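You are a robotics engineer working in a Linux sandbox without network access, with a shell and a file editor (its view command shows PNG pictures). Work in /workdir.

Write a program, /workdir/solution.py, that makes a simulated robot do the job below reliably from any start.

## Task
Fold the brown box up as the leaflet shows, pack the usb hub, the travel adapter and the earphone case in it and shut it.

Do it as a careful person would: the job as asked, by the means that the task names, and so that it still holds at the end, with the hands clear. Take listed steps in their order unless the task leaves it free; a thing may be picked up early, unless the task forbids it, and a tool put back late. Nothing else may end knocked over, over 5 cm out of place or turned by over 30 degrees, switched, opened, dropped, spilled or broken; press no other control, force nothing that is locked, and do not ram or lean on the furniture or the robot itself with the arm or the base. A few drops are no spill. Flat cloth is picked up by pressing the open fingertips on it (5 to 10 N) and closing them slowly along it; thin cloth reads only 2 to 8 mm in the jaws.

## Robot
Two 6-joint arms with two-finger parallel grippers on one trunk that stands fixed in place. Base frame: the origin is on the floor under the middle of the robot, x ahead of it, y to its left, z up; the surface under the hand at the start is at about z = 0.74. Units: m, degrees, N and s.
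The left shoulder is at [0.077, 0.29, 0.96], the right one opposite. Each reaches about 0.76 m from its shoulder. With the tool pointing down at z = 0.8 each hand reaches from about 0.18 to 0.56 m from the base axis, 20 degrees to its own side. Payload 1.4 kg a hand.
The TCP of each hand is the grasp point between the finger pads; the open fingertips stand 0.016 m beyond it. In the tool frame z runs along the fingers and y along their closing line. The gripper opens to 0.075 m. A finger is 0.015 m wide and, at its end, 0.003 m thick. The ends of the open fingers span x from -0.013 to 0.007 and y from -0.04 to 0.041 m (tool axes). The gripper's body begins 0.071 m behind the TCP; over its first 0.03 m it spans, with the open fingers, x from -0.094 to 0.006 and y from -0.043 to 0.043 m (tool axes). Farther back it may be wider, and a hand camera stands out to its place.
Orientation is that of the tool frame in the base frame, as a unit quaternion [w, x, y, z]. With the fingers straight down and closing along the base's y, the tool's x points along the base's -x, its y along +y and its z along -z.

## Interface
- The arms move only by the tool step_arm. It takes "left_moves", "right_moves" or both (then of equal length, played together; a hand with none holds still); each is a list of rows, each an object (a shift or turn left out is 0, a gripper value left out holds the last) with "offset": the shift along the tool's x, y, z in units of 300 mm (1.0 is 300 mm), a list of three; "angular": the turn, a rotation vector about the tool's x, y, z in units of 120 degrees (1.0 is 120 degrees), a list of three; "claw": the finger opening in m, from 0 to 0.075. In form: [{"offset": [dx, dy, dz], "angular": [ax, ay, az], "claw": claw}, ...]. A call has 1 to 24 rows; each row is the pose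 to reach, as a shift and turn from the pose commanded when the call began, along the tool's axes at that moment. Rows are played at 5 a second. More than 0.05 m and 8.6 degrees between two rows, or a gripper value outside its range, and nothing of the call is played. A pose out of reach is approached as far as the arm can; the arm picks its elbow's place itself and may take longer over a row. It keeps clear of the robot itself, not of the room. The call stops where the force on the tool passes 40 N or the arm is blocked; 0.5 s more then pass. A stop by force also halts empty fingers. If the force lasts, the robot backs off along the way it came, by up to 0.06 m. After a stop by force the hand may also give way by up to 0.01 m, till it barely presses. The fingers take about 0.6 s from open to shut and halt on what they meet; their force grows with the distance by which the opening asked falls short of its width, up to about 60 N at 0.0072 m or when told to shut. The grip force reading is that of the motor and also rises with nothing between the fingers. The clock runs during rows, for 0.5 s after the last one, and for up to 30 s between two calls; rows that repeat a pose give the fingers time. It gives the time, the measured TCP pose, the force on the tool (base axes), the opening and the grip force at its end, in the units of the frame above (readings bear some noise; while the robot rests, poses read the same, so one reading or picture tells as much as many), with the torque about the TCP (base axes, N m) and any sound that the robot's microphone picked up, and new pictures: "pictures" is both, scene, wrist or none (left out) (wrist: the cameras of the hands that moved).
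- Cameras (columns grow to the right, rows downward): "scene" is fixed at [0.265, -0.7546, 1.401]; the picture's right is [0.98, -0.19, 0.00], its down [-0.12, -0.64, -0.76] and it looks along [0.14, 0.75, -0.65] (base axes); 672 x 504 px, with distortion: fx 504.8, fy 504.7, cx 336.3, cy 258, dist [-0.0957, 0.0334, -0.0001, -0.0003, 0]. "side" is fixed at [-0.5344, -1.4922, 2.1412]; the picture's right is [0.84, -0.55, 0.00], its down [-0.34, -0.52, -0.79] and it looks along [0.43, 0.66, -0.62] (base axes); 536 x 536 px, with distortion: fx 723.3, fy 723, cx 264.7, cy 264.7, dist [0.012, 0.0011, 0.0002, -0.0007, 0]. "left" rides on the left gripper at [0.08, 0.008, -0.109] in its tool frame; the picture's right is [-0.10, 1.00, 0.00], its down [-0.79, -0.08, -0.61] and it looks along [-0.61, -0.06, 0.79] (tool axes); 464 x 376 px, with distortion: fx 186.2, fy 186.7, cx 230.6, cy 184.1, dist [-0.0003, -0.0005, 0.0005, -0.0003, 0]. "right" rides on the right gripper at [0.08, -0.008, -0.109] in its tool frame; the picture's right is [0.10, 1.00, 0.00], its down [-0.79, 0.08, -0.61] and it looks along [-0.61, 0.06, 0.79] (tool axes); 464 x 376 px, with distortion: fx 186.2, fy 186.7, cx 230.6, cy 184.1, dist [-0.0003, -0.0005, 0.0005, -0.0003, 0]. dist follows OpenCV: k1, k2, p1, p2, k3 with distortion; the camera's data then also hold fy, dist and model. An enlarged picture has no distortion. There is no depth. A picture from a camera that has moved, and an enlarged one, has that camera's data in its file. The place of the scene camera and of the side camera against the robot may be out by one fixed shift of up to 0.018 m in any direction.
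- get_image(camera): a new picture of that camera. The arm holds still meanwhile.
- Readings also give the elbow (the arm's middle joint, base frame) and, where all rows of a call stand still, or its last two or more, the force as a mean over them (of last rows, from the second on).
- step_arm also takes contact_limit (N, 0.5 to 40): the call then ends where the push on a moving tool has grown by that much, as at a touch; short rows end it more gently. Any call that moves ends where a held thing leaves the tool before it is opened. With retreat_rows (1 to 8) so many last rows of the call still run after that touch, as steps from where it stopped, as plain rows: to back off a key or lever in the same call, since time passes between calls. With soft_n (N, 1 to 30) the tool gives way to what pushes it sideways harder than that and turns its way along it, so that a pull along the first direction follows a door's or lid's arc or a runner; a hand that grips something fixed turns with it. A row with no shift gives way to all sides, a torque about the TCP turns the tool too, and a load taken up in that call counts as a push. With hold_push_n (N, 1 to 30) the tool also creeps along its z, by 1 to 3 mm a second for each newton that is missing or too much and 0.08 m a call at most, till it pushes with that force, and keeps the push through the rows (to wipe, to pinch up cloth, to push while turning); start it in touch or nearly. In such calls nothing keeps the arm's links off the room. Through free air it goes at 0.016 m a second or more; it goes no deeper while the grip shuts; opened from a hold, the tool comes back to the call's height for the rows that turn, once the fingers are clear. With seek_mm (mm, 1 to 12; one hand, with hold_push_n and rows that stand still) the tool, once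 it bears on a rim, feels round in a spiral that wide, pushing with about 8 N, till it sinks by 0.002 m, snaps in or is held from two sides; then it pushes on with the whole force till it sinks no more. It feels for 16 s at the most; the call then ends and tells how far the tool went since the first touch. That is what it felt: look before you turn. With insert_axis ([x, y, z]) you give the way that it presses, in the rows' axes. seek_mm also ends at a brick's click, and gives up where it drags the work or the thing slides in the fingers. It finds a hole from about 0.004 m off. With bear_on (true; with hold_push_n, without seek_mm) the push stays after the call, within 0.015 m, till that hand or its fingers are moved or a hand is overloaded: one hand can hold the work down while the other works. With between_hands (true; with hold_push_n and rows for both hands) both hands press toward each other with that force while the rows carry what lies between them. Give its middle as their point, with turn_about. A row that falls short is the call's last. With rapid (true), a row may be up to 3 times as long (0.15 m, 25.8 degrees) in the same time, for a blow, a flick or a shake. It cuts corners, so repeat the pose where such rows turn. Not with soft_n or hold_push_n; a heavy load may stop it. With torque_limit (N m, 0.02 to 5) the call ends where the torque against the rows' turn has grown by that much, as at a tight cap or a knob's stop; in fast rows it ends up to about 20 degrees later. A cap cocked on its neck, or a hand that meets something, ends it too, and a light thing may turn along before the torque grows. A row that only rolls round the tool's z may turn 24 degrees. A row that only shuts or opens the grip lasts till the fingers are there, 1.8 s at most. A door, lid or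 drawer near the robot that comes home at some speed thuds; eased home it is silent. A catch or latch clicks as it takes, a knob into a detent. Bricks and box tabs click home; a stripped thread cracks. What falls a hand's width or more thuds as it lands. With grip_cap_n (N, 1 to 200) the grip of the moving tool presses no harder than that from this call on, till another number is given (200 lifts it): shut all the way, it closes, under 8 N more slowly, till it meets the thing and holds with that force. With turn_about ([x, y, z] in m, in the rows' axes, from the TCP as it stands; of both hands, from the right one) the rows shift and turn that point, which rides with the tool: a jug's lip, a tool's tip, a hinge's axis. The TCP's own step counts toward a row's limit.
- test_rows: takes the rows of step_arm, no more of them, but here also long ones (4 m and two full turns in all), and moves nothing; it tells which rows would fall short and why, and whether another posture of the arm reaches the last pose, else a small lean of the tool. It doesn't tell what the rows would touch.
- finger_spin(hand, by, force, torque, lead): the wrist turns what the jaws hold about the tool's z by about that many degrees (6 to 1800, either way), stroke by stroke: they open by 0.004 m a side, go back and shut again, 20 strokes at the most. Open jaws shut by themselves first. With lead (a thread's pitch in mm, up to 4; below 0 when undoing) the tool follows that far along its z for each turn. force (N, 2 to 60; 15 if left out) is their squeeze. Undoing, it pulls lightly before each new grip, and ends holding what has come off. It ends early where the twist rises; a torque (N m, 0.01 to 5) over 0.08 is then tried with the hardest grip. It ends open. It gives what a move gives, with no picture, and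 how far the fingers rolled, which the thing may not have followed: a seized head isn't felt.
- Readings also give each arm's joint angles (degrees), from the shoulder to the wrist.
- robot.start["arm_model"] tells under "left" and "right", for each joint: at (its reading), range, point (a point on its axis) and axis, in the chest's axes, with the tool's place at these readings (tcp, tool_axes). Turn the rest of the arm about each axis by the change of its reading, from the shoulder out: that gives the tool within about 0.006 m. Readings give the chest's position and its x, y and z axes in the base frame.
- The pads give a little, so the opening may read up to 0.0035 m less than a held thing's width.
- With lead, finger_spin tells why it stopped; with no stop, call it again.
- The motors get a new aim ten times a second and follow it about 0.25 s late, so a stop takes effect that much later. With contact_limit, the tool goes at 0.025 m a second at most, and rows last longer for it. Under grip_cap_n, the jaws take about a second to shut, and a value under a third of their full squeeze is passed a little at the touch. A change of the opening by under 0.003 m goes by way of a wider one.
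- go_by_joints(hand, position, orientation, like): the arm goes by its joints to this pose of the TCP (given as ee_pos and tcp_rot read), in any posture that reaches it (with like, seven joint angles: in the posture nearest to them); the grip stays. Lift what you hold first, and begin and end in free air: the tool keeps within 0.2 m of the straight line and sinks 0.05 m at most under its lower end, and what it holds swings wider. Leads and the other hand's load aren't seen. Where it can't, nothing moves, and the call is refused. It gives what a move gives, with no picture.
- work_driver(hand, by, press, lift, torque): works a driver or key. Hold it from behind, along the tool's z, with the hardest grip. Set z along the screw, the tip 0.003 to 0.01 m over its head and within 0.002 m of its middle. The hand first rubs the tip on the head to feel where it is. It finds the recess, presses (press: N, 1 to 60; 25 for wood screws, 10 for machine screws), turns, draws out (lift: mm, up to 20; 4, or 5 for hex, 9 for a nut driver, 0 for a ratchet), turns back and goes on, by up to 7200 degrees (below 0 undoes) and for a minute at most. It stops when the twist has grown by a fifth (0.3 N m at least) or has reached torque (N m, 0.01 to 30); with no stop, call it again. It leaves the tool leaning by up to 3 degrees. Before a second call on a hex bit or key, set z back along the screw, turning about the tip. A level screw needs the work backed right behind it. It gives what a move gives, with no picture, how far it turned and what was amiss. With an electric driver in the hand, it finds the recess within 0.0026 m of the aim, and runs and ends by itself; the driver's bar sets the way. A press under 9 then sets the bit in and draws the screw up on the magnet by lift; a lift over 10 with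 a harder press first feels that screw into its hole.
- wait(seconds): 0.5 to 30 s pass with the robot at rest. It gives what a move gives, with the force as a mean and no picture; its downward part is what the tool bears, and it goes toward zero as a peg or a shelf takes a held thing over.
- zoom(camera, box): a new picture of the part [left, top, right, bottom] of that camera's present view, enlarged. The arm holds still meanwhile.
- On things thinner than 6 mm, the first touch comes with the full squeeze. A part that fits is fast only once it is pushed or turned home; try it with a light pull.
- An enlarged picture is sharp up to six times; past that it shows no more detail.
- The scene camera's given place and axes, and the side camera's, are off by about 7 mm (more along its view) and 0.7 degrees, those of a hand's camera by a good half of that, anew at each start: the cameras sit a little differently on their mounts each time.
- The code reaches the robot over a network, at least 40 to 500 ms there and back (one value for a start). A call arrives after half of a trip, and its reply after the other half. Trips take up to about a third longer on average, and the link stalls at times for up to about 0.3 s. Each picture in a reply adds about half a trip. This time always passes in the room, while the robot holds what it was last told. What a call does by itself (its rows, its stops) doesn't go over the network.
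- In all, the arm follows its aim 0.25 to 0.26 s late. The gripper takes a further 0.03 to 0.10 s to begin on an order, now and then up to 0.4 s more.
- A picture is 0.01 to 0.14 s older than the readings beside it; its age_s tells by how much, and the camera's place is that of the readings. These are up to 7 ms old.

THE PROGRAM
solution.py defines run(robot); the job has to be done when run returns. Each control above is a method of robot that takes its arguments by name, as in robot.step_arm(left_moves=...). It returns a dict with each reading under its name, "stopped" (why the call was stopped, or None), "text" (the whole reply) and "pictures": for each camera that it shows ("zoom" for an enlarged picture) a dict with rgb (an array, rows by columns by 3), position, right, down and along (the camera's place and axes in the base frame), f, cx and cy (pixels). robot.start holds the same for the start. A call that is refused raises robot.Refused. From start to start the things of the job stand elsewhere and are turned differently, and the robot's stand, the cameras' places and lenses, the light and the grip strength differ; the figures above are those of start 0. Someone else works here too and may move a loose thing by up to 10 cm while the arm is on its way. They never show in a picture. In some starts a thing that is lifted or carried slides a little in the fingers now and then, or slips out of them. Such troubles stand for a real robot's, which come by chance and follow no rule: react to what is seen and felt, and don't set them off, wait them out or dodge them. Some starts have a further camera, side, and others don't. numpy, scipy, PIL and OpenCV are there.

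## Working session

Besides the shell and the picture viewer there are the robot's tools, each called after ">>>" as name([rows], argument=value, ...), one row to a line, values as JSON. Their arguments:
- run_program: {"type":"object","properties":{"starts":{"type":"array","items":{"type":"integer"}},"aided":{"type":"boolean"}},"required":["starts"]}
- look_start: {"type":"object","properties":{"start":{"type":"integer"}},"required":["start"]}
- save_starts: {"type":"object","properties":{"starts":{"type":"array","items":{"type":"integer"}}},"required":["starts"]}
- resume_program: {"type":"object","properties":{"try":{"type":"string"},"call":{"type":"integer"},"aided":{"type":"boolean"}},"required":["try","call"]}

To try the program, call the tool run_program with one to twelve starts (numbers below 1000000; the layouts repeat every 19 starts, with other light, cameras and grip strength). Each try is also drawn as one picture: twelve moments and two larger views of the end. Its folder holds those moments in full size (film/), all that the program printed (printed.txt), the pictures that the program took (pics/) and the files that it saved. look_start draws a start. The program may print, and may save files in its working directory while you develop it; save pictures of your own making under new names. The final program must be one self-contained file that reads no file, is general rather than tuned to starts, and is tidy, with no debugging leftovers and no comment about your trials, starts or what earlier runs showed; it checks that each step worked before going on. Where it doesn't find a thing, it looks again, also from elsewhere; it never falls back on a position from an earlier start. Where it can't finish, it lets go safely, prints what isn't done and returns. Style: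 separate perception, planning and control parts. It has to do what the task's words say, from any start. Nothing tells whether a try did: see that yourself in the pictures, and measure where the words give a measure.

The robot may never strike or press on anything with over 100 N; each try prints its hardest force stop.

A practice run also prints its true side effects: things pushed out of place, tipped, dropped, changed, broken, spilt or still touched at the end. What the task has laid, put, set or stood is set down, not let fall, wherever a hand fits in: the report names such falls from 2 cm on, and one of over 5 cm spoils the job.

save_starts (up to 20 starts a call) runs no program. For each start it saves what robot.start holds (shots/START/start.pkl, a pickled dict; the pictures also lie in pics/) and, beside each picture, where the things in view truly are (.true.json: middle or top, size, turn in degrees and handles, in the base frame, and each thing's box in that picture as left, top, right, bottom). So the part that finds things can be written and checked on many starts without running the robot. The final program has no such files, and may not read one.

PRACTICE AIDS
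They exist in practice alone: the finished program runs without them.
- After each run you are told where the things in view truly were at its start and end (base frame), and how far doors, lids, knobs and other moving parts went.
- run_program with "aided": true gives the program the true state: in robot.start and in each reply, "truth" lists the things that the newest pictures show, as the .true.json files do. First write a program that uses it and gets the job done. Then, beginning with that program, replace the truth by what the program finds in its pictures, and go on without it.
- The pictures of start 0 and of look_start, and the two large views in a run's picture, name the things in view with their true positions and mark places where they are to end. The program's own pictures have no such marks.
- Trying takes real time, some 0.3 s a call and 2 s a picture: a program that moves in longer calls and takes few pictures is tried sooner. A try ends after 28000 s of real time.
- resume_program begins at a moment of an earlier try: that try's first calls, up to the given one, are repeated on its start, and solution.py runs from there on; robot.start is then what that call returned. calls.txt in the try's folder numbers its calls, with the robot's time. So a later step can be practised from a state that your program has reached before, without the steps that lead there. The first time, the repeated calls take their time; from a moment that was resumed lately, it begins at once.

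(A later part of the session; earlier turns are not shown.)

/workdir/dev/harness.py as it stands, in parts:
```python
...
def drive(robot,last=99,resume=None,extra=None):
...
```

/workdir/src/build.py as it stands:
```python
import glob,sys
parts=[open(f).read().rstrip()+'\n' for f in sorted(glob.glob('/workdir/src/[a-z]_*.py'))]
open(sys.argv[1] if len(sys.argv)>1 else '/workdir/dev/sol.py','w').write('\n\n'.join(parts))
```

```bash
cd /workdir; cat src/g_fold.py
```

```text
class Folder(Worker):
    """The single folds."""

    def bite(self, hand, crease, R, behind, down, inward):
        """One finger pins the card behind the crease; the other takes the flat panel's edge and levers it up.

        Gives how far behind the crease the finger was, and whether the edge stayed in the jaws."""
        arms, c = self.arms, crease
        wide = min(75, c.length + behind + 7)
        flat, roll, span, held = -np.degrees(3 / wide), 32, None, False

        def jaws(angle, width, z=2):
            return self.pose(np.r_[(c.point - behind * c.out)[:2], z] + c.along(angle) * width / 2, c.turn(angle) @ R)

        def load(angle, width, force, outer=0.0, pull=0.0):
            lever = c.along(angle) * width / 2
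            return self.push(-UP * force * (1 - outer) - c.out * pull, -lever) + self.push(-UP * force * outer, lever)
        arms.follow({hand: jaws(flat, wide, 14)}, claw={hand: wide * MM}, grip_cap_n=200)
        try:
            arms.follow({hand: [jaws(flat, wide, 3), (jaws(flat, wide), load(0, wide, 5, 0.5)),
                                (jaws(flat, wide), load(0, wide, down, 0.25))]}, 0.004)
            arms.follow({hand: [(jaws(flat, wide - 8), load(0, wide, down, 0.25, inward))]},
                        claw={hand: (c.length - 14) * MM}, rest=6, grip_cap_n=13)
            span = arms.width(hand) / MM
            arms.follow({hand: [(jaws(a, span - a / 12), load(a, span, down, -0.06, inward))
                                for a in np.linspace(2, roll, 7)]}, turn=2.6, rest=0, carrying=True)
            held = arms.width(hand) > (c.length - 5) * MM and arms.reply[hand + "_gripper_force"] > 2
            if held:
                arms.wait(2)
            arms.follow({hand: [(jaws(roll, span), load(roll, span, down)), (jaws(roll, wide), load(roll, wide, down / 2))]},
                        0.008, 5, claw={hand: wide * MM})
        except Trouble as trouble:
            held = None if "force" in str(trouble) else False
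        arms.follow({hand: [jaws(flat if span is None else roll, wide), jaws(flat, wide, 24)]}, 0.008, claw={hand: wide * MM})
        arms.follow({hand: jaws(flat, wide, 60)}, 0.03, rest=2)
        return span and span - c.length, held

    def prise(self, hand, crease, R, least, inward=3):
        """Bite at a flat panel till its edge stands off the table by this angle."""
        behind, down, home = 13, 22, self.box.state[:3].copy()
        for _ in range(9):
            wide = min(75, crease.length + 20)
            if np.abs((self.box.state[:3] - home) / (0.014, 0.02, 6)).max() > 1:
                self.place_box(home)
            self.stand_by(OTHER[hand])
            above = np.r_[(crease.point + crease.out * (wide / 2 - 13))[:2], 60]
            if self.arms.aim(hand).gap(self.pose(above, R))[0] > 0.02 or self.arms.width(hand) < 0.04:
                self.look_from(hand, above, R, wide * MM)
            if self.box.angle(crease.name) >= least:
                return
            was, held = self.bite(hand, crease, R, behind, down, inward)
            self.box.expect(crease.name, max(self.box.angle(crease.name), 18 if held else 8), 9)
            self.look(hand)
            if held is None:
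                down = max(17, down - 2)
            elif not held and was is not None and was > -8:
                behind = np.clip(behind + np.clip(8.5 - was, -2.5, 2.5), 7, 17)
        raise Trouble("the %s doesn't come off the table" % crease.name)

    def sweep(self, hand, crease, R, top):
        """The outer finger of the open jaws carries a raised panel over to this angle. Gives the angle that it felt."""
        arms, c, gap, radius, start = self.arms, crease, 45, crease.length - 11, self.box.angle(crease.name)
        inward = -R[:, 1] * np.sign(R[:, 1] @ c.out) * gap / 2

        def at(point, force):
            return self.pose(point + inward, R), self.push(force, -inward)

        def edge(angle):
            return np.maximum(c.point + c.along(angle) * c.length - c.face(angle) * 1.5 - UP * 13, (-1e3, -1e3, 0))

        def onto(angle):
            return c.point + c.along(angle) * radius - c.face(angle) * np.interp(angle, (90, 180), (1.5, 3.5))
        first = start if start > 40 else 0
        self.travel({hand: at(edge(first) + c.out * 10 + UP * 8, 0 * UP)[0]}, gap * MM)
        if not first:
            arms.follow({hand: [at(edge(0) + c.out * 9, 0 * UP), at(edge(0) + c.out * 7, -UP), at(edge(0), -UP - c.out),
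                                at(edge(0), -UP - c.out * 5)]}, 0.004)
        if first < 70:
            arms.follow({hand: [at(edge(a), c.face(a) * c.moment(a - first) / c.length
                                   - c.along(a) * np.interp(a, (45, 75), (4, 0)))
                                for a in np.arange(max(first, 14), 76, 5)]}, 0.008, rest=0)
        angle, bias = max(90, first + 15), np.zeros(3)
        for _ in range(16):
            force = c.face(angle) * c.moment(angle) / radius * np.clip((angle - first) / 45, 0, 1)
            arms.follow({hand: [at(onto(angle), force + bias)]}, 0.005)
            miss = self.finger(hand, c.out) - onto(angle)
            felt = angle + np.degrees(np.arctan2(miss @ c.face(angle), radius + miss @ c.along(angle)))
            if felt > top - 2:
                break
            bias += c.face(angle) * (angle == top) - 0.15 * miss
            bias *= min(1, 13 / np.linalg.norm(bias))
            angle = min(top, max(angle, felt + 16))
        arms.wait(4)
        arms.follow({hand: [at(onto(angle), force * 0.7)]
                     + [at(onto(a) + c.out * 2, 0 * UP) for a in np.linspace(angle - 20, 0.55 * angle, 5)]}, 0.012)
        return felt

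    def fold(self, hand, crease, R, least, holder, view):
        """Fold a panel, and past its place, till it stays at this angle or a little more."""
        top = overfold(least) - 3
        for _ in range(5):
            self.look_from(hand, (*crease.point[:2], 75), R, 0.045)
            self.hold(OTHER[hand], *holder)
            felt = self.sweep(hand, crease, R, top)
            self.box.expect(crease.name, KEPT * (felt - 13), 25)
            self.look_from(hand, view, R, 0.045)
            angle = self.box.angle(crease.name)
            if angle >= least:
                return
            if angle > 45:
                top = min(165, felt + (least + 2 - angle) / KEPT)
        raise Trouble("the %s doesn't stay up" % crease.name)

    def clamp(self, hand, k):
        """Pinch a side from above and hold it upright."""
        angle = self.box.angle(END[k] + " side")
        R = ry(k * (90 - angle)) @ rx(-38 * SIDE[hand]) @ rz(-90 * SIDE[hand]) @ DOWN
        pose = self.pose((k * (81.5 + 30 * np.cos(np.radians(angle))), 48 * SIDE[hand], 33), R)
        self.travel({hand: pose}, 0.034)
        self.arms.settle(hand)
        self.arms.grip(hand, 0.0, rows=6, grip_cap_n=25)
        if self.arms.width(hand) < 0.0008:
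            raise Trouble("the jaws missed the side")
        self.arms.follow({hand: [(pose, self.push(-10 * UP))]})

    def swing_ear(self, hand, k, name, top):
        """The shut fingers push an ear of an upright side round, into the box."""
        end, start = SIDE[hand], min(self.box.angle(name), 40) - 4
        c = Crease(name, (k * 81.5, end * 83.3, 13), (0, end, 0), 58, 46, (-k, 0, 0))

        def way(angle, off):
            R = (ry(-k * np.interp(angle, (60, 130), (0, 5))) @ rx(-end * np.interp(angle, (60, 130), (15, 27)))
                 @ rz(60 * end) @ DOWN)
            n = c.face(angle)
            return self.pose(c.point + c.along(angle) * 42 - n * (off + 6.5 * abs(n @ R[:, 0]) + 2 * abs(n @ R[:, 1])), R)
        self.travel({hand: way(start - 8, 13.5).shifted(0.06 * UP)})
        self.look(hand)
        self.arms.follow({hand: way(start - 8, 13.5)})
        self.arms.follow({hand: [(way(a, 1.5), self.push(c.face(a) * c.moment(a) / 42))
                                 for a in np.linspace(start, top, 12)]}, 0.012)
        self.arms.wait(4)
        self.arms.follow({hand: [way(a, 13.5) for a in np.linspace(top, 85, 5)]}, 0.012)
        self.box.expect(name, KEPT * (top - 13), 30)

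    def wall_finger(self, y, z, lean, gap=0, force=(0, 0)):
        """The left hand with its inner finger at this place in the box's middle plane."""
        R = rx(-lean) @ DOWN
        half = R[:, 1] * gap / 2
        return self.pose(vec(0, y, z) + half, R), self.push((0, *force), -half)

    def roll_wall(self):
        """Raise the front wall from its end, turn the inner wall over the ears and pinch the two together."""
        arms, at, bias = self.arms, self.wall_finger, np.zeros(2)
        if self.box.angle("front wall") < 20:
            self.travel({"left": at(207, 14, 30)[0]})
            arms.follow({"left": [at(203, 2, 30), at(190, 2, 30, 0, (-1, 0)), at(188, 3, 30, 0, (-3, 0))]}, 0.005)
            arms.follow({"left": [at(183, 18, 30, 0, (-3, 0.3)), at(172, 36, 30, 0, (-2, 0.5)),
                                  at(152, 52, 30, 0, (-1.5, 0.5)), at(120, 60, 30, 0, (-1.5, 0.5))]}, 0.006)
        else:
            self.travel({"left": at(190, 45, 30)[0]})
            arms.follow({"left": [at(152, 52, 30, 0, (-1, 0)), at(120, 60, 30, 0, (-1.5, 0.5))]}, 0.006)
        arms.follow({"left": [at(120, 61, 32, 48, (-1.5, 0))]}, 0.01, claw={"left": 0.048})
        arms.follow({"left": [at(104, 70, 32, 48, (-1.5, 0)), at(88, 72, 32, 48, (-1.5, -0.5))]}, 0.006)
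        for y, z, lean, gap, force in [(76, 69, 30, 48, (-1.5, -0.5)), (65, 64, 27, 48, (-1.5, -1)),
                                       (58, 57, 22, 48, (-1.5, -1.5)), (56, 51, 18, 47, (-1, -2)),
                                       (56, 45, 14, 45, (-1, -2.5)), (60, 36, 9, 40, (-1, -3)), (67, 28, 3, 30, (-1, -3))]:
            arms.follow({"left": [at(y, z, lean, gap, bias + force)]}, 0.004, 3, claw={"left": gap * MM})
            miss = self.finger("left", (0, -1, 0))[1:] - (y, z)
            bias = vec(bias[0] - 0.15 * miss[0], np.clip(bias[1] - 0.3 * miss[1], -4, 2))
        arms.follow({"left": [at(72, 23, 0, 22, (0, -3))]}, 0.006, claw={"left": 0.02}, rest=2)
        arms.follow({"left": [at(78, 21, 0, 10, (0, -4))]}, 0.006, claw={"left": 0.0}, grip_cap_n=200, rest=10)
        for name in ("front wall", "wall top", "inner wall"):
            self.box.expect(name, READY_TO_PACK[name], 3)

    def click_wall(self):
        """While the left jaws keep the rolled wall together, the right hand presses its tabs home."""
        arms, R = self.arms, rx(45) @ rz(-45) @ DOWN

        def loose(y, z, gap, turn):
            lean = ry(turn) @ DOWN
            return self.pose(vec(0, y, z) + lean[:, 1] * gap / 2, lean)
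        arms.grip("left", 0.013)
        arms.follow({"left": loose(76, 26, 13, 20)}, turn=3)
        arms.follow({"left": loose(78, 26, 10, 20)}, claw={"left": 0.0095}, rest=4)
        self.travel({"right": self.pose((-62, 0, 80), R)})
        y = self.finger("left")[1] + 6
        arms.follow({"right": self.pose((-62, y, 68), R)})
        for force in (14, 19, 23, 26):
            if arms.clicks >= 2:
                break
            try:
                arms.follow({"right": [(self.pose((-62, y, 52), R), self.push(-force * UP))]}, 0.004, rest=4)
            except Trouble:
                continue
        arms.follow({"right": [self.pose(p, R) for p in ((-62, y, 54), (-62, y, 70), (-62, 0, 90))]}, 0.012)
        arms.grip("left", 0.03)
        arms.follow({"left": [loose(83, 42, 0, 20), loose(83, 62, 0, 10), loose(83, 90, 0, 0)]}, 0.015, rest=2)

    def raise_back(self):
        """Pull the lid up by its near wing, so that the back wall's crease yields and the lid's doesn't."""
        arms, x = self.arms, -77.2 - 31 * np.cos(np.radians(self.box.angle("near wing")))

        def turned(angle):
            return rx(np.interp(angle, (20, 70), (12, -1))) @ rz(90) @ DOWN

        def at(angle, pull):
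            point = lid_point(angle, angle * 0.1, 133, 29, x - angle / 25)
            out = unit(point - (x, -86.5, 0))
            return (self.pose(point, turned(angle)),
                    self.push(out * pull + vec(0, out[2], -out[1]) * crease_moment(167, angle) / 170))
        self.look_from("right", lid_point(0, 0, 133, 75, x), turned(0), 0.026)
        self.hold("left", (-20, 5, 3), rx(-43) @ rz(-90) @ DOWN, 14)
        arms.follow({"right": self.pose(lid_point(0, 0, 133, 29, x), turned(0))})
        arms.grip("right", 0.0, rows=6, grip_cap_n=12)
        if arms.width("right") < 0.0008:
            raise Trouble("the jaws missed the wing")
        arms.follow({"right": [at(a, 2.5) for a in (10, 20, 30, 45, 60, 70, 83)]}, 0.015, carrying=True)
        arms.wait(3)
        arms.follow({"right": [at(a, 1) for a in (65, 45)]}, 0.015)
        arms.grip("right", 0.02, grip_cap_n=200)
        tip = arms.aim("right")
        arms.follow({"right": tip.shifted(-0.05 * tip.R[:, 2] + 0.02 * self.box.frame.R[:, 1])})

    def close_lid(self):
        """The right hand brings the lid over from behind; the left one holds the box, then tucks the flap in."""
        arms, steep, mild = self.arms, rx(-57) @ DOWN, rx(-24) @ DOWN

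        def left(pull):
            return self.pose((0, 83, 52), steep), self.push((0, -pull, -16))

        def right(wall, lid, along, more=0.0, forward=0.0):
            a = np.radians(wall + lid)
            force = vec(0, np.sin(a), np.cos(a)) * (max(crease_moment(155, lid), 64) / along + more)
            return (self.pose(lid_point(wall, lid, along), rx(np.interp(lid, (0, 60), (50, 30))) @ DOWN),
                    self.push(force + (0, forward, 0)))

        def tuck(y, force):
            return self.pose((0, y, 63), mild), self.push((0, *force))

        def lid_angle():
            _, y, z = self.finger("right")
            return 90 - np.degrees(np.arctan2(z - 52.4, y + 86.5))
        self.look_from("left", (0, 100, 95), rx(-40) @ DOWN)
        self.hold("left", (0, 83, 53), steep, 16)
        behind = rx(50) @ DOWN
        self.travel({"right": self.pose((0, -345, 150), behind)})
        arms.follow({"right": self.pose((0, -320, 40), behind)}, 0.03)
        arms.follow({"right": [(self.pose((0, -200, 36), behind), self.push((0, 1, 0))), right(50, 0, 40)],
                     "left": [left(2)]}, 0.012)
        arms.follow({"right": [right(65, 0, 40), right(80, 5, 40), right(88, 12, 40)], "left": [left(3)]}, 0.008)
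        arms.follow({"right": [right(89, a, 40, 0, 0.5) for a in (30, 45, 55)], "left": [left(2)]}, 0.004)
        arms.follow({"right": [right(89, 60, 60, 0, 1), right(89, 64, 85, 0, 1.5), right(89, 64, 80)]}, 0.005)
        arms.follow({"left": [self.pose(p, steep) for p in ((0, 83, 54), (0, 90, 62), (0, 125, 64))]
                     + [self.pose((0, 125, 63), mild)]}, 0.012)
        arms.follow({"right": [right(89, 73, 80)]}, 0.004)
        arms.follow({"left": [tuck(102, (0, 0)), tuck(86, (-2, 0))],
                     "right": [right(89, 73, 80), right(89, 72, 80, 0.5, 1)]}, 0.005)
        arms.follow({"left": [tuck(72, (-3.5, 0))], "right": [right(88, 71, 80, 1, 1.5)]}, 0.004)
        for more in (3, 5, 7):
            arms.follow({"right": [right(88, 82, 80, more, 1.5)], "left": [tuck(72, (-3.5, 1))]}, 0.004, rest=3)
            if lid_angle() > 79.5:
                break
        arms.follow({"left": [self.pose((0, 100, 68), mild)], "right": [right(89, 84, 80, 3, 0.5)]}, 0.008)
        for more in (3, 6, 9):
            arms.follow({"right": [right(89, 90, 80, more)]}, 0.004, rest=4)
            if lid_angle() > 88.5:
                break
        arms.follow({h: [arms.aim(h), arms.aim(h).shifted(0.008 * UP), arms.aim(h).shifted(0.07 * UP)] for h in HANDS})
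```

```bash
cd /workdir; python src/build.py; cat > dev/exp.py <<'E'
from harness import *
def run(robot): drive(robot)
E
cat solution.py
```

```text
import sys; sys.path.insert(0,'/workdir/dev')
from exp import run
```

>>> run_program(starts=[0], aided=true)

```text
start 0: the program ran to its end; ended at 890 s after 448 calls; force stops 1, the hardest at 40 N; side effects: none; picture: runs/088_start0/film.png
truly, at the start (base frame, m): brown box middle [0.357, -0.037, 0.741], turned 174.0 degrees; usb hub middle [0.577, 0.141, 0.749], turned -31.0 degrees; brown box inside top [0.357, -0.039, 0.743], turned 174.0 degrees; travel adapter middle [0.551, -0.027, 0.754], turned 99.0 degrees; earphone case middle [0.551, -0.166, 0.752], turned 84.0 degrees; brown box right front ear middle [0.262, 0.085, 0.741], turned to -0.0 degrees (shut 90.0, open 0.0); brown box back wall middle [0.346, -0.149, 0.741], turned to -0.0 degrees (shut 90.0, open 0.0); brown box inner wall middle [0.374, 0.131, 0.741], turned to -0.0 degrees (shut 90.0, open 0.0); brown box wall top middle [0.371, 0.103, 0.741], turned to -0.0 degrees (shut 90.0, open 0.0); brown box right back ear middle [0.239, -0.138, 0.741], turned to 0.0 degrees (shut 90.0, open 0.0); brown box front wall middle [0.368, 0.074, 0.741], turned to -0.0 degrees (shut 90.0, open 0.0); brown box lid middle [0.335, -0.256, 0.741], turned to 0.0 degrees (shut 90.0, open 0.0); brown box right lid wing middle [0.238, -0.249, 0.741], turned to 0.0 degrees (shut 90.0, open 0.0); brown box right side middle [0.25, -0.027, 0.741], turned to -0.0 degrees (shut 90.0, open 0.0); brown box left back ear middle [0.452, -0.159, 0.741], turned to 0.0 degrees (shut 90.0, open 0.0); brown box left lid wing middle [0.431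, -0.269, 0.741], turned to 0.0 degrees (shut 90.0, open 0.0)
truly, at the end (base frame, m): brown box middle [0.405, -0.021, 0.741], turned 178.0 degrees; usb hub middle [0.5, 0.304, 0.749], turned 0.0 degrees; brown box inside top [0.405, -0.022, 0.743], turned 178.0 degrees; travel adapter middle [0.369, 0.304, 0.754], turned -178.0 degrees; earphone case middle [0.28, 0.323, 0.752], turned 80.0 degrees; brown box right lid wing middle [0.302, -0.241, 0.742], turned to 0.1 degrees (shut 90.0, open 0.0); brown box lid flap middle [0.396, -0.342, 0.742], turned to 0.2 degrees (shut 90.0, open 0.0); brown box lid middle [0.399, -0.24, 0.742], turned to -0.1 degrees (shut 90.0, open 0.0); brown box inner wall middle [0.41, 0.148, 0.748], turned to 13.5 degrees (shut 90.0, open 0.0); brown box right back ear middle [0.349, -0.101, 0.768], turned to 92.2 degrees (shut 90.0, open 0.0); brown box back wall middle [0.402, -0.133, 0.742], turned to 0.1 degrees (shut 90.0, open 0.0); brown box left lid wing middle [0.496, -0.246, 0.742], turned to 0.1 degrees (shut 90.0, open 0.0); brown box wall top middle [0.409, 0.12, 0.742], turned to 0.4 degrees (shut 90.0, open 0.0); brown box right front ear middle [0.354, 0.066, 0.768], turned to 85.2 degrees (shut 90.0, open 0.0); brown box left back ear middle [0.457, -0.105, 0.768], turned to 90.0 degrees (shut 90.0, open 0.0); door lever middle [0.089, 0.514, 1.021], turned to -0.0 degrees (shut 0.0, open 40.0)
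truly, parts that move: brown box right front ear turns from 90 (shut) to 0 (open) degrees: -0 at the start, -27.3 to 147.4 on the way, 85.2 at the end; brown box back wall turns from 90 (shut) to 0 (open) degrees: -0 at the start, -2 to 0.3 on the way, 0.1 at the end; brown box inner wall turns from 90 (shut) to 0 (open) degrees: -0 at the start, -0 to 33.4 on the way, 13.5 at the end; brown box wall top turns from 90 (shut) to 0 (open) degrees: -0 at the start, -0 to 7.6 on the way, 0.4 at the end; brown box right back ear turns from 90 (shut) to 0 (open) degrees: 0 at the start, -27.2 to 159.5 on the way, 92.2 at the end; brown box front wall turns from 90 (shut) to 0 (open) degrees: -0 at the start, -0.2 to 3.6 on the way, 0.3 at the end; brown box lid turns from 90 (shut) to 0 (open) degrees: 0 at the start, -0.4 to 0.2 on the way, -0.1 at the end; brown box right lid wing turns from 90 (shut) to 0 (open) degrees: 0 at the start, 0 to 0.2 on the way, 0.1 at the end
FAILED lock the front wall Trouble("a pose is out of the left arm's reach")
```

```bash
cd /workdir; cut -c1-230 runs/088_start0/log.txt; ls runs/088_start0/*.pkl
```

```text
[0 0] STEP 0 find the things real 0 cpu 0
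[25 33]  station [395.  20.   0.] 351 -37 -6.1 (357 -37 -6) usb [571.8 137.8 147.5] (577 141 -31 z9) tra [544.5 -29.  103.2] (551 -27 99 z14) ear [ 541.9 -166.5   85. ] (551 -166 84 z12)
[25 33] STEP 1 make room real 58 cpu 3
[25 33]  move usb [571.8 137.8 147.5] (577 141 -31 z9) l head -33 lean 25 open 58 to [500. 300. 180.]
[39 62]   now usb [494.  299.2 179. ] (500 304 0 z9)
[39 62]  move tra [544.5 -29.  103.2] (551 -27 99 z14) l head -77 lean 39 open 66 to [380. 300. 180.]
[51 86]   now tra [368.8 300.  182. ] (369 304 -178 z14)
[51 86]  move ear [ 541.9 -166.5   85. ] (551 -166 84 z12) r head 85 lean 10 open 70 to [460.   0.   0.]
[66 116]   now ear [453.3  -0.7   2. ] (459 -1 0 z15)
[66 116]  move ear [453.3  -0.7   2. ] (459 -1 0 z15) l head 2 lean 10 open 70 to [280. 320.  80.]
[79 143]   now ear [278.5 320.7  79. ] (280 323 80 z12)
[81 148]  look l 348 -36 -6.1 (357 -37 -6) a137/0.98
[81 148]  drag [360.  20.   0.]
[87 161]  look l 359 18 0.6 (368 18 1) a110/0.99
[87 161] STEP 2 measure the blank real 269 cpu 5
[114 197] STEP 3 start the inner wall real 336 cpu 7
[119 208]  look l 360 17 0.7 (368 18 1) a100/0.99
[127 230]  bite inner wall behind 13.0 (10.0, True)
[128 230]  look l 360 17 0.7 (368 18 1) in=12(13) a101/0.96
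[128 230] STEP 4 raise the far side real 396 cpu 7
[130 234]  look l 361 17 0.8 (368 18 1) a88/0.99
[137 252]  bite far side behind 13.0 (12.600000000000001, False)
[138 252]  look l 362 18 0.7 (369 18 1) Fs=7(7) a90/1.00
[146 273]  bite far side behind 10.5 (10.100000000000001, True)
[147 273]  look l 359 16 1.7 (361 16 2) Fs=30(17) a84/0.95
[149 275]  look l 360 18 2.1 (361 16 2) Fs=34(17) Fbe=-5(0) a92/1.00
[163 309]  sweep far side top 142 felt 143
[166 312]  look l 354 20 3.9 (359 20 4) Fs=78(74) a99/0.99
[169 316]  look l 353 17 3.8 (359 20 4) Fbe=-6(0) a106/0.93
[192 356]  sweep far side top 155 felt 154
[195 359]  look l 353 21 3.9 (358 21 4) Fs=90(88) Ffe=0(-13) Fbe=-6(-13) a89/0.91
[195 359] STEP 5 raise the near side real 612 cpu 9
[195 359]  drag [395.  20.   0.]
[203 379]  look l 398 19 2.0 (406 18 2) Fs=89(87) Fbe=-8 a99/0.95
[208 388]  look l 399 19 1.9 (406 18 2) Fbe=-9 a88/0.95
[215 406]  bite near side behind 13.0 (11.299999999999997, False)
[216 406]  look l 398 19 1.7 (406 18 2) Ns=7(15) Ffe=0(-13) a84/0.92
[220 418]   MSG stopped in row 15 (left hand): the force on the tool passed its limit at 40 N (the readings are from after the stop); the commanded pose is now the measured one
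[224 423]  bite near side behind 10.5 (6.899999999999999, None)
[225 423]  look l 401 18 1.4 (409 17 2) Ns=25(23) Fs=87(87) a83/0.99
[227 426]  look l 401 18 1.6 (409 17 2) Ns=32(23) Fs=87(87) Nbe=-7(0) Fbe=-11 a94/1.00
[241 459]  sweep near side top 142 felt 141
[244 462]  look l 406 19 -1.4 (414 21 -1) Ns=81(79) Fbe=-12(-13) a75/0.87
[247 466]  look l 407 20 -1.5 (414 21 -1) Ns=80(79) a88/0.77
[263 497]  sweep near side top 150 felt 148
[266 500]  look l 408 23 -1.5 (415 21 -1) Ns=88(87) Nfe=-1(-12) Ffe=-0(-13) Nbe=-7(-12) a66/0.79
[266 500] STEP 6 fold in a far ear real 846 cpu 10
[276 526]  look l 409 18 -1.7 (414 21 -1) Fs=87(86) a61/0.78
[287 555]  look l 406 19 -1.6 (414 21 -2) Fs=87(86) Nfe=-2(-12) Ffe=96(84) a118/0.94
[287 555] STEP 7 fold in a far ear real 952 cpu 10
[298 580]  look r 409 21 -1.9 (415 22 -2) Fs=88(88) Ffe=87(84) Nbe=-7 a71/0.88
[310 612]  look r 409 23 -1.7 (415 22 -1) Nbe=-11(-12) Fbe=101(90) in=11 a120/0.91
[310 612] STEP 8 fold in a near ear real 1061 cpu 11
[320 634]  look l 410 19 -1.7 (415 22 -2) Ns=87(88) Ffe=84(84) Fbe=87(90) in=11(13) a86/0.91
[331 662]  look l 408 20 -1.9 (415 23 -2) Nfe=82(85) a137/0.98
[331 662] STEP 9 fold in a near ear real 1146 cpu 11
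[342 685]  look r 414 23 -2.9 (420 21 -2) Ns=88(87) Fs=87(87) Nfe=87(85) Nbe=-11(-12) Fbe=88 a99/0.96
[353 715]  look r 414 22 -2.7 (420 21 -2) Fs=87(87) Nfe=87(85) Nbe=75(92) Fbe=88(90) in=11 a132/1.00
[353 715] STEP 10 lock the front wall real 1242 cpu 12
[353 715]  drag [395.  20.   0.]
[359 728]  look l 392 19 -0.7 (401 19 0) Nbe=87 Fbe=89 in=11(13) a132/0.92
[364 736]  look l 394 19 -0.4 (401 19 0) Nbe=87(92) a206/0.94
[389 788]   MSG stopped in row 7 (right hand): the arm was blocked (hand on something outside); the commanded pose is now the measured one
[395 797]  look l 397 25 -1.7 (404 -2 -1) Ns=88(87) Fbe=89(90) fw=15(1) top=24(0) in=52(13) a112/0.65
[395 797]  LET GO  line 1775, in lock_front <-  line 1707, in attempt <- Traceback (most recent call last): sol.Trouble: the tabs haven't clicked
[404 811]  look l 398 2 -1.3 (404 -2 -1) Fbe=89 fw=-50(1) top=26(0) in=69(13) a173/0.81
[420 843]  LET GO  line 1191, in follow <-  line 1611, in click_wall <-  line 1769, in lock_front <-  line 1707, in attempt sol.Trouble: a pose is out of the left arm's reach
[428 855]  look l 400 11 -2.3 (405 -21 -2) fw=90(0) top=77(0) in=102(14) bw=2 a124/0.54
[443 882] FAILED Traceback (most recent call last):
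  File "/workdir/dev/harness.py", line 70, in drive
    job.attempt(step); job.next+=1
    ~~~~~~~~~~~^^^^^^
  File "/workdir/dev/sol.py", line 1707, in attempt
    return action()
  File "/workdir/dev/sol.py", line 1769, in lock_front
    self.click_wall()
    ~~~~~~~~~~~~~~~^^
  File "/workdir/dev/sol.py", line 1611, in click_wall
    arms.follow({"left": loose(76, 26, 13, 20)}, turn=3)
    ~~~~~~~~~~~^^^^^^^^^^^^^^^^^^^^^^^^^^^^^^^^^^^^^^^^^
  File "/workdir/dev/sol.py", line 1191, in follow
    raise Trouble("a pose is out of the %s arm's reach" % h)
sol.Trouble: a pose is out of the left arm's reach

runs/088_start0/at_114.pkl
runs/088_start0/at_128.pkl
runs/088_start0/at_195.pkl
runs/088_start0/at_25.pkl
runs/088_start0/at_266.pkl
runs/088_start0/at_287.pkl
runs/088_start0/at_310.pkl
runs/088_start0/at_331.pkl
runs/088_start0/at_353.pkl
runs/088_start0/at_87.pkl
runs/088_start0/end.pkl
```

```bash
cd /workdir; sed -n '/def roll/,/def click/p' dev/fold.py; sed -n 360,396p runs/088_start0/calls.txt | cut -c1-200; ls runs/088_start0/film
```

```text
360 729.9 s step_arm
361 732.2 s step_arm
362 734.2 s step_arm
363 735.7 s step_arm
364 735.8 s get_image
365 737.7 s step_arm
366 739.4 s step_arm
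367 741.8 s step_arm
368 746.5 s step_arm
369 748.1 s step_arm
370 750.6 s step_arm
371 752.2 s step_arm
372 753.9 s step_arm
373 755.3 s step_arm
374 756.7 s step_arm
375 758.2 s step_arm
376 759.6 s step_arm
377 761.1 s step_arm
378 762.5 s step_arm
379 765.5 s step_arm
380 767.2 s step_arm
381 769.6 s step_arm
382 771.5 s step_arm
383 774.9 s step_arm
384 776.4 s step_arm
385 778.4 s step_arm
386 781.0 s step_arm
387 783.1 s step_arm
388 785.1 s step_arm
389 787.7 s step_arm
390 788.5 s go_by_joints
391 789.3 s go_by_joints
392 792.7 s step_arm
393 794.3 s step_arm
394 796.6 s step_arm
395 796.7 s get_image
396 797.7 s go_by_joints
00_0s.png
01_44s.png
02_74s.png
03_116s.png
04_168s.png
05_208s.png
06_296s.png
07_367s.png
08_510s.png
09_708s.png
10_788s.png
11_890s.png
```

View /workdir/runs/088_start0/film.png

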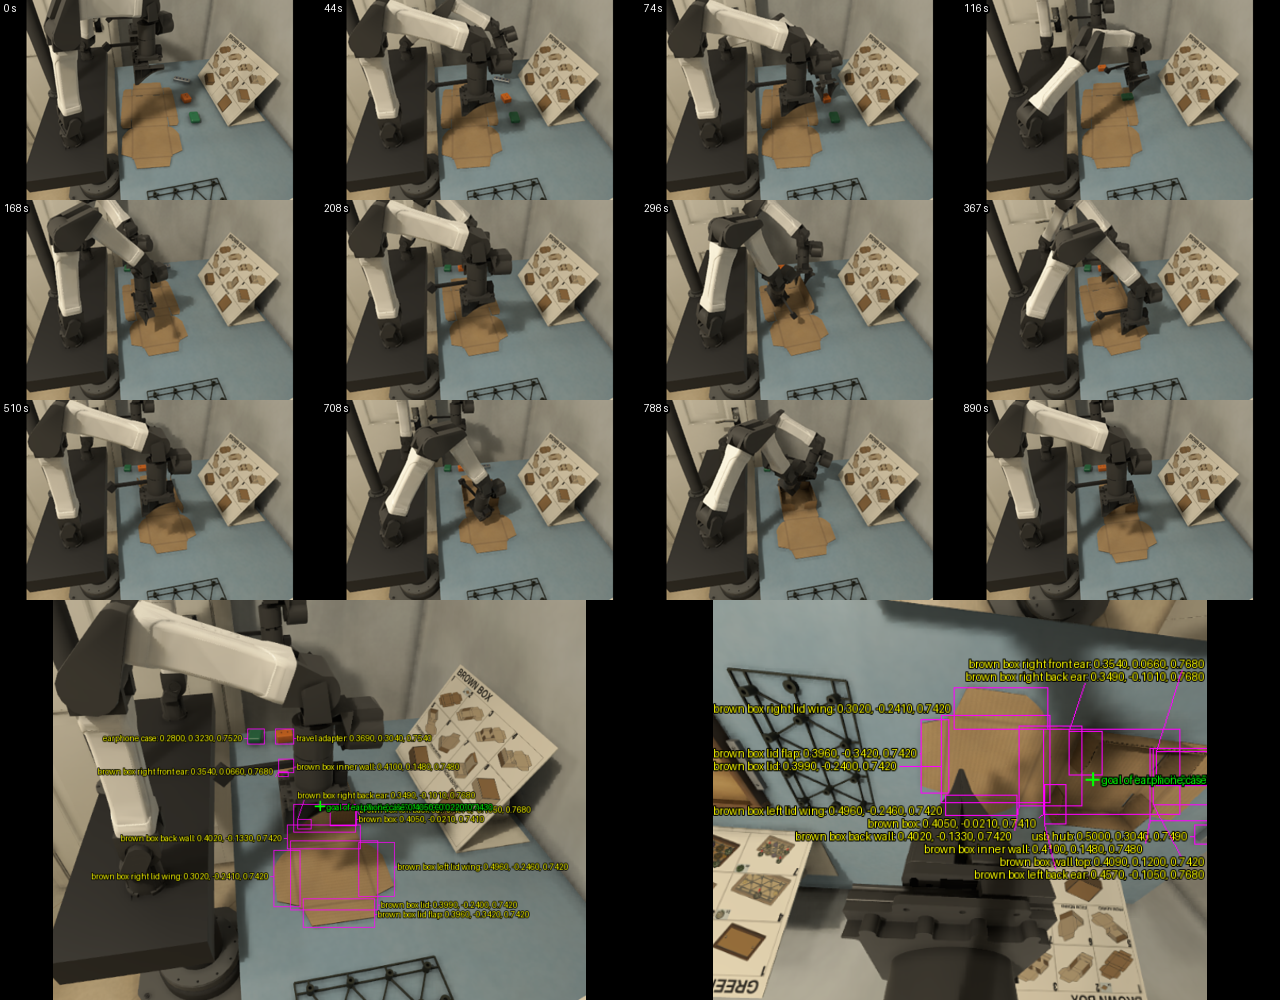

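```bash
cd /workdir; grep -n "def " dev/fold.py; grep -n -A42 "def roll_wall\|def front" dev/fold.py | head -90; ls runs | tail -12; grep -i "in=\|inner" runs/081*/printed.txt runs/08*/log.txt 2>/dev/null | head -8 | cut -c1-200
```

```text
6:def moment(width,angle):
10:    def __init__(s,point,out,length,width,normal=UP):
12:    def turn(s,deg): return rot(s.axis*np.radians(deg))
13:    def along(s,deg): return s.turn(deg)@s.u
14:    def face(s,deg): return s.turn(deg)@s.n
17:    def __init__(s,L): s.L=L; s.a=L.a
18:    def P(s,p,R): return s.L.B*Pose(np.asarray(p,float)*MM,R)
19:    def N(s,f,at=(0,0,0)): return s.L.N(*f,at=at)
20:    def here(s,h):
22:    def locate(s,tag='',**k):
24:    def rise(s,h,z=90,**k):
27:    def park(s,h,claw=None):
29:    def go(s,h,p,R,claw,above=90):
33:    def hold(s,h,x,y,R,claw=0,force=18,z=3):
36:    def drag(s,goal,spots,down=9):
42:        def pose(p): return Pose(np.r_[p[:2],TABLE_Z+0.002],DOWN)
50:    def bite(s,h,c,R0,roll=32,down=24,d=13,cap=13,inward=3,turn=2.6):
53:        def T(roll,w,z=2):
55:        def F(t,w,f,share=0,push=0): return s.N(-UP*f*(1-share)-c.u*push,-c.along(t)*w/2)+s.N(-UP*f*share,c.along(t)*w/2)
56:        def state():
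74:    def sweep(s,h,c,pose,start,top,holder=None,wait=0,extra=1.0,depth=11):
77:        def way(t,push=True):
90:    def side(s,k):
99:    def ear(s,k,end,top=142):
104:        def way(t,push=True):
115:    def finger(s,h,toward=None):
119:    def lift(s,h,c,R,top,w=45,press=4,wait=0,most=8):
122:        def at(p,f): return (s.P(p+inward*w/2,R),s.N(f,-inward*w/2))
123:        def edge(t):
125:        def onto(t): return c.H+c.along(t)*r-c.face(t)*(1.5+np.interp(t,[90,180],[0,2]))
140:    def clamp(s,h,k,angle=87,force=10):
147:    def unclamp(s,h):
149:    def over(s,k,start,top=147):
153:        def way(t,push=True,more=0):
157:        def angle():
168:    def A(s,y,z,lean,w=0,f=(0,0),side=0):
171:    def front1(s):
178:    def front2(s):
180:        def finger():
201:    def prise(s,h,c,R,name,least=19,**k):
206:    def lidparts(s):
219:    def onlid(s,wall,lid,along,depth,x=0):
223:    def look(s,tag,hs=HANDS,cam='side'): s.L.view(cam=cam,at=(0,-60,60),half=0.22,tag=tag); s.L.say(tag,hs)
224:    def back(s,wing=86):
229:        def at(w,pull=0):
237:    def shut(s):
239:        def look(t,hs=HANDS): s.L.hand('left',t); s.L.say(t+' est %.0f'%lid(),hs)
240:        def lid():
242:        def l(f,lean=57,w=0,down=16):
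246:        def r(w,t,more=0,push=0,at=40):
255:    def tuck(s):
257:        def look(t,hs=HANDS): s.L.hand('left',t); s.L.say(t+' est %.0f'%lid(),hs)
258:        def lid():
260:        def r(w,t,more=0,push=0,at=80):
171:    def front1(s):
172-        a=s.a; h='left'; A=s.A
173-        p=s.L.B.inv()*A(207,14,30)[0]; s.go(h,p.p/MM,p.R,0)
174-        a.follow({h:[A(203,2,30),A(190,2,30,0,(-1,0)),A(188,3,30,0,(-3,0))]},step=0.005)
175-        a.follow({h:[A(183,18,30,0,(-3,0.3)),A(172,36,30,0,(-2,0.5)),A(152,52,30,0,(-1.5,0.5)),A(120,60,30,0,(-1.5,0.5))]},step=0.006)
176-        a.follow({h:[A(120,61,32,48,(-1.5,0))]},claw={h:0.048},step=0.01)
177-        a.follow({h:[A(104,70,32,48,(-1.5,0)),A(88,72,32,48,(-1.5,-.5))]},step=0.006)
178:    def front2(s):
179-        a=s.a; h='left'; bias=np.zeros(2); A=s.A
180-        def finger():
181-            t=s.L.B.inv()*a.tip(h); return (t.p/MM-t.R[:,1]*a.width(h)*500)[1:]
182-        for y,z,lean,w,f in [(76,69,30,48,(-1.5,-.5)),(65,64,27,48,(-1.5,-1)),(58,57,22,48,(-1.5,-1.5)),(56,51,18,47,(-1,-2)),(56,45,14,45,(-1,-2.5)),(60,36,9,40,(-1,-3)),(67,28,3,30,(-1,-3))]:
183-            a.follow({h:[A(y,z,lean,w,bias+f)]},step=0.004,turn=3,claw={h:w*MM})
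184-            e=finger()-vec(y,z); bias[0]-=0.15*e[0]; bias[1]=np.clip(bias[1]-0.3*e[1],-4,2)
185-        a.follow({h:[A(72,23,0,22,(0,-3))]},step=0.006,claw={h:0.020},rest=2)
186-        a.follow({h:[A(78,21,0,10,(0,-4))]},step=0.006,claw={h:0},grip_cap_n=200,rest=10)
187-        a.grip(h,0.013); a.follow({h:[A(76,26,0,13,(0,0),20)]},turn=3)
188-        a.follow({h:[A(78,26,0,10,(0,0),20)]},claw={h:0.0095},rest=4)
189-        R=rx(45)@rz(-45)@DOWN
190-        s.go('right',(-62,0,80),R,0,above=80)
191-        y=(s.L.B.inv()*a.tip(h)).p[1]/MM+6
192-        a.follow({'right':[s.P((-62,y,68),R)]})
193-        c0=a.clicks
194-        for f in (14,19,23,26):
195-            try: a.follow({'right':[(s.P((-62,y,52),R),s.N((0,0,-f)))]},step=0.004,rest=4)
196-            except Trouble as e: print(e)
197-            print(f,a.clicks-c0)
198-            if a.clicks>c0: break
199-        a.follow({'right':[s.P((-62,y,54),R),s.P((-62,y,70),R),s.P((-62,0,90),R)]},step=0.012)
200-        a.grip(h,0.03); a.follow({h:[A(83,42,0,0,(0,0),20),A(83,62,0,0,(0,0),10),A(83,90,0)]},step=0.015); s.L.hand(h,'front'); s.L.say('front',[])
201-    def prise(s,h,c,R,name,least=19,**k):
202-        down=21
203-        for i in range(5):
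204-            held=s.bite(h,c,R,down=down,**k); down-=3*(held is None); s.rise(h,60); s.L.hand(h,'bitten'); s.L.B=s.L.r.box(); s.L.say('bitten',[])
205-            if s.L.r.truth['brown box '+name]['now']>=least: break
206-    def lidparts(s):
207-        flap=Crease((0,-300.7,1.5),(0,-1,0),40.3,143)
208-        wing={k:Crease((k*77.2,-250,1.5),(k,0,0),41.6,147) for k in (-1,1)}
209-        s.park('left')
210-        for k in wing: s.prise('right',wing[k],rz(90)@DOWN,('left' if k>0 else 'right')+' lid wing')
211-        s.prise('right',flap,DOWN,'lid flap')
212-        s.go('right',(0,-300,70),DOWN,0.045)
213-        s.hold('left',0,-190,rx(-42)@DOWN,force=20); s.L.mark('bitten')
214-        for k in wing:
215-            wing[k].H[1]=-262
216-            s.lift('right',wing[k],ry(k*8)@rx(30)@rz(90)@DOWN,143,wait=6); s.L.hand('right'); s.L.say('wing',[])
217-        s.lift('right',flap,rx(10)@DOWN,107,wait=5); s.L.hand('right'); s.L.say('flap',[])
218-        s.go('right',(0,-330,90),DOWN,0); s.go('left',(0,130,90),rx(-40)@DOWN,0); s.L.hand('right'); s.L.B=s.L.r.box(); s.L.say('lid parts',[]); s.L.mark('lidparts')
219-    def onlid(s,wall,lid,along,depth,x=0):
220-        """A point of the lid, or that deep under it, at these angles of back wall and lid."""
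084_start17
084_start18
085_start3
086_start1
086_start12
086_start14
086_start16
086_start17
086_start4
086_start9
087_start0
088_start0
runs/088_start0/log.txt:[114 197] STEP 3 start the inner wall real 336 cpu 7
runs/088_start0/log.txt:[127 230]  bite inner wall behind 13.0 (10.0, True)
runs/088_start0/log.txt:[128 230]  look l 360 17 0.7 (368 18 1) in=12(13) a101/0.96
runs/088_start0/log.txt:[310 612]  look r 409 23 -1.7 (415 22 -1) Nbe=-11(-12) Fbe=101(90) in=11 a120/0.91
runs/088_start0/log.txt:[320 634]  look l 410 19 -1.7 (415 22 -2) Ns=87(88) Ffe=84(84) Fbe=87(90) in=11(13) a86/0.91
runs/088_start0/log.txt:[353 715]  look r 414 22 -2.7 (420 21 -2) Fs=87(87) Nfe=87(85) Nbe=75(92) Fbe=88(90) in=11 a132/1.00
runs/088_start0/log.txt:[359 728]  look l 392 19 -0.7 (401 19 0) Nbe=87 Fbe=89 in=11(13) a132/0.92
runs/088_start0/log.txt:[395 797]  look l 397 25 -1.7 (404 -2 -1) Ns=88(87) Fbe=89(90) fw=15(1) top=24(0) in=52(13) a112/0.65
```

```bash
cd /workdir; grep -l "front" runs/*/printed.txt | tail; ls runs/081*; grep -n "front1" -r dev/*.py runs/*/*.py 2>/dev/null | cut -c1-260| head; sed -n 24,35p dev/fold.py
```

```text
runs/051_start0/printed.txt
runs/052_start0/printed.txt
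runs/057_start0/printed.txt
runs/058_start0/printed.txt
runs/060_start0/printed.txt
runs/061_start0/printed.txt
runs/062_start0/printed.txt
runs/065_start0/printed.txt
runs/079_start0/printed.txt
runs/088_start0/printed.txt
at_564.pkl
calls.txt
film
film.png
pics
printed.txt
sheet.png
solution.py
dev/fold.py:171:    def front1(s):
dev/fold_ok1.py:171:    def front1(s):
    def rise(s,h,z=90,**k):
        p,R=s.here(h)
        if p[2]<z: s.a.follow({h:[s.P(p,R),s.P(p+UP*6,R),s.P([p[0],p[1],z],R)]},step=0.025,**k)
    def park(s,h,claw=None):
        s.rise(h); s.a.follow({h:Pose(vec(.28,SIGN[h]*.27,.95),DOWN)},step=0.04,turn=7,claw={} if claw is None else {h:claw})
    def go(s,h,p,R,claw,above=90):
        s.rise(h,above)
        s.a.follow({h:[s.P([p[0],p[1],max(above,p[2])],R)]},step=0.04,turn=7,claw={h:claw},grip_cap_n=200)
        s.a.follow({h:[s.P(p,R)]},step=0.02)
    def hold(s,h,x,y,R,claw=0,force=18,z=3):
        s.go(h,(x,y,z+9),R,claw)
        s.a.follow({h:[s.P((x,y,z),R),(s.P((x,y,z-1),R),s.N((0,0,-force)))]},step=0.005)
```

```bash
cd /workdir; cut -c1-220 runs/079_start0/printed.txt | tail -30; echo; cut -c1-200 runs/065_start0/printed.txt | tail -12; cat runs/079_start0/solution.py | head -30
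```

```text
old 0 right hand would fall short: row 9, 10 (row 9: the arm would meet the other arm; short by 0.013 m and 0.0 degrees; another posture of the arm reaches the last pose)
c 0 right hand would fall short: row 8, 9, 10 (row 8: the arm would meet the other arm; short by 0.004 m and 0.0 degrees; another posture of the arm reaches the last pose)
c2 0 every row is in reach
c3 0 every row is in reach
clamp 0 every row is in reach
top 0 every row is in reach
far 0 every row is in reach
front 0 every row is in reach

[317] bitten: box [0.389, 0.058, 0.742] -3 tilt 0 Rfe=90 Rbe=82 Lbe=83 fw=90 top=78 in=101 Rw=1 flap=25
  MSG 322 stopped in row 6 (right hand): the force on the tool passed its limit at 40 N (the readings are from after the stop); the commanded pose is now the measured one
  ~~~~~~~~~^^^^^^^^^^^^^^^^^^^^^^^^^^^^^^^^^^^^^^^^^^^^^^^^^^^^^^^^^
  File "/workdir/dev/core.py", line 303, in play
    self.send([{h: c[min(i, len(c) - 1)] for h, c in todo.items()}
    ~~~~~~~~~^^^^^^^^^^^^^^^^^^^^^^^^^^^^^^^^^^^^^^^^^^^^^^^^^^^^^
               for i in range(max(map(len, todo.values())) + rest)], **options)
               ^^^^^^^^^^^^^^^^^^^^^^^^^^^^^^^^^^^^^^^^^^^^^^^^^^^^^^^^^^^^^^^^
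  File "/workdir/dev/core.py", line 295, in send
    raise Trouble(reply["stopped"] or "a pose is out of reach")
core.Trouble: stopped in row 6 (right hand): the force on the tool passed its limit at 40 N (the readings are from after the stop); the commanded pose is now the measured one

import sys; sys.path.insert(0,'/workdir/dev')
from exp import run
```

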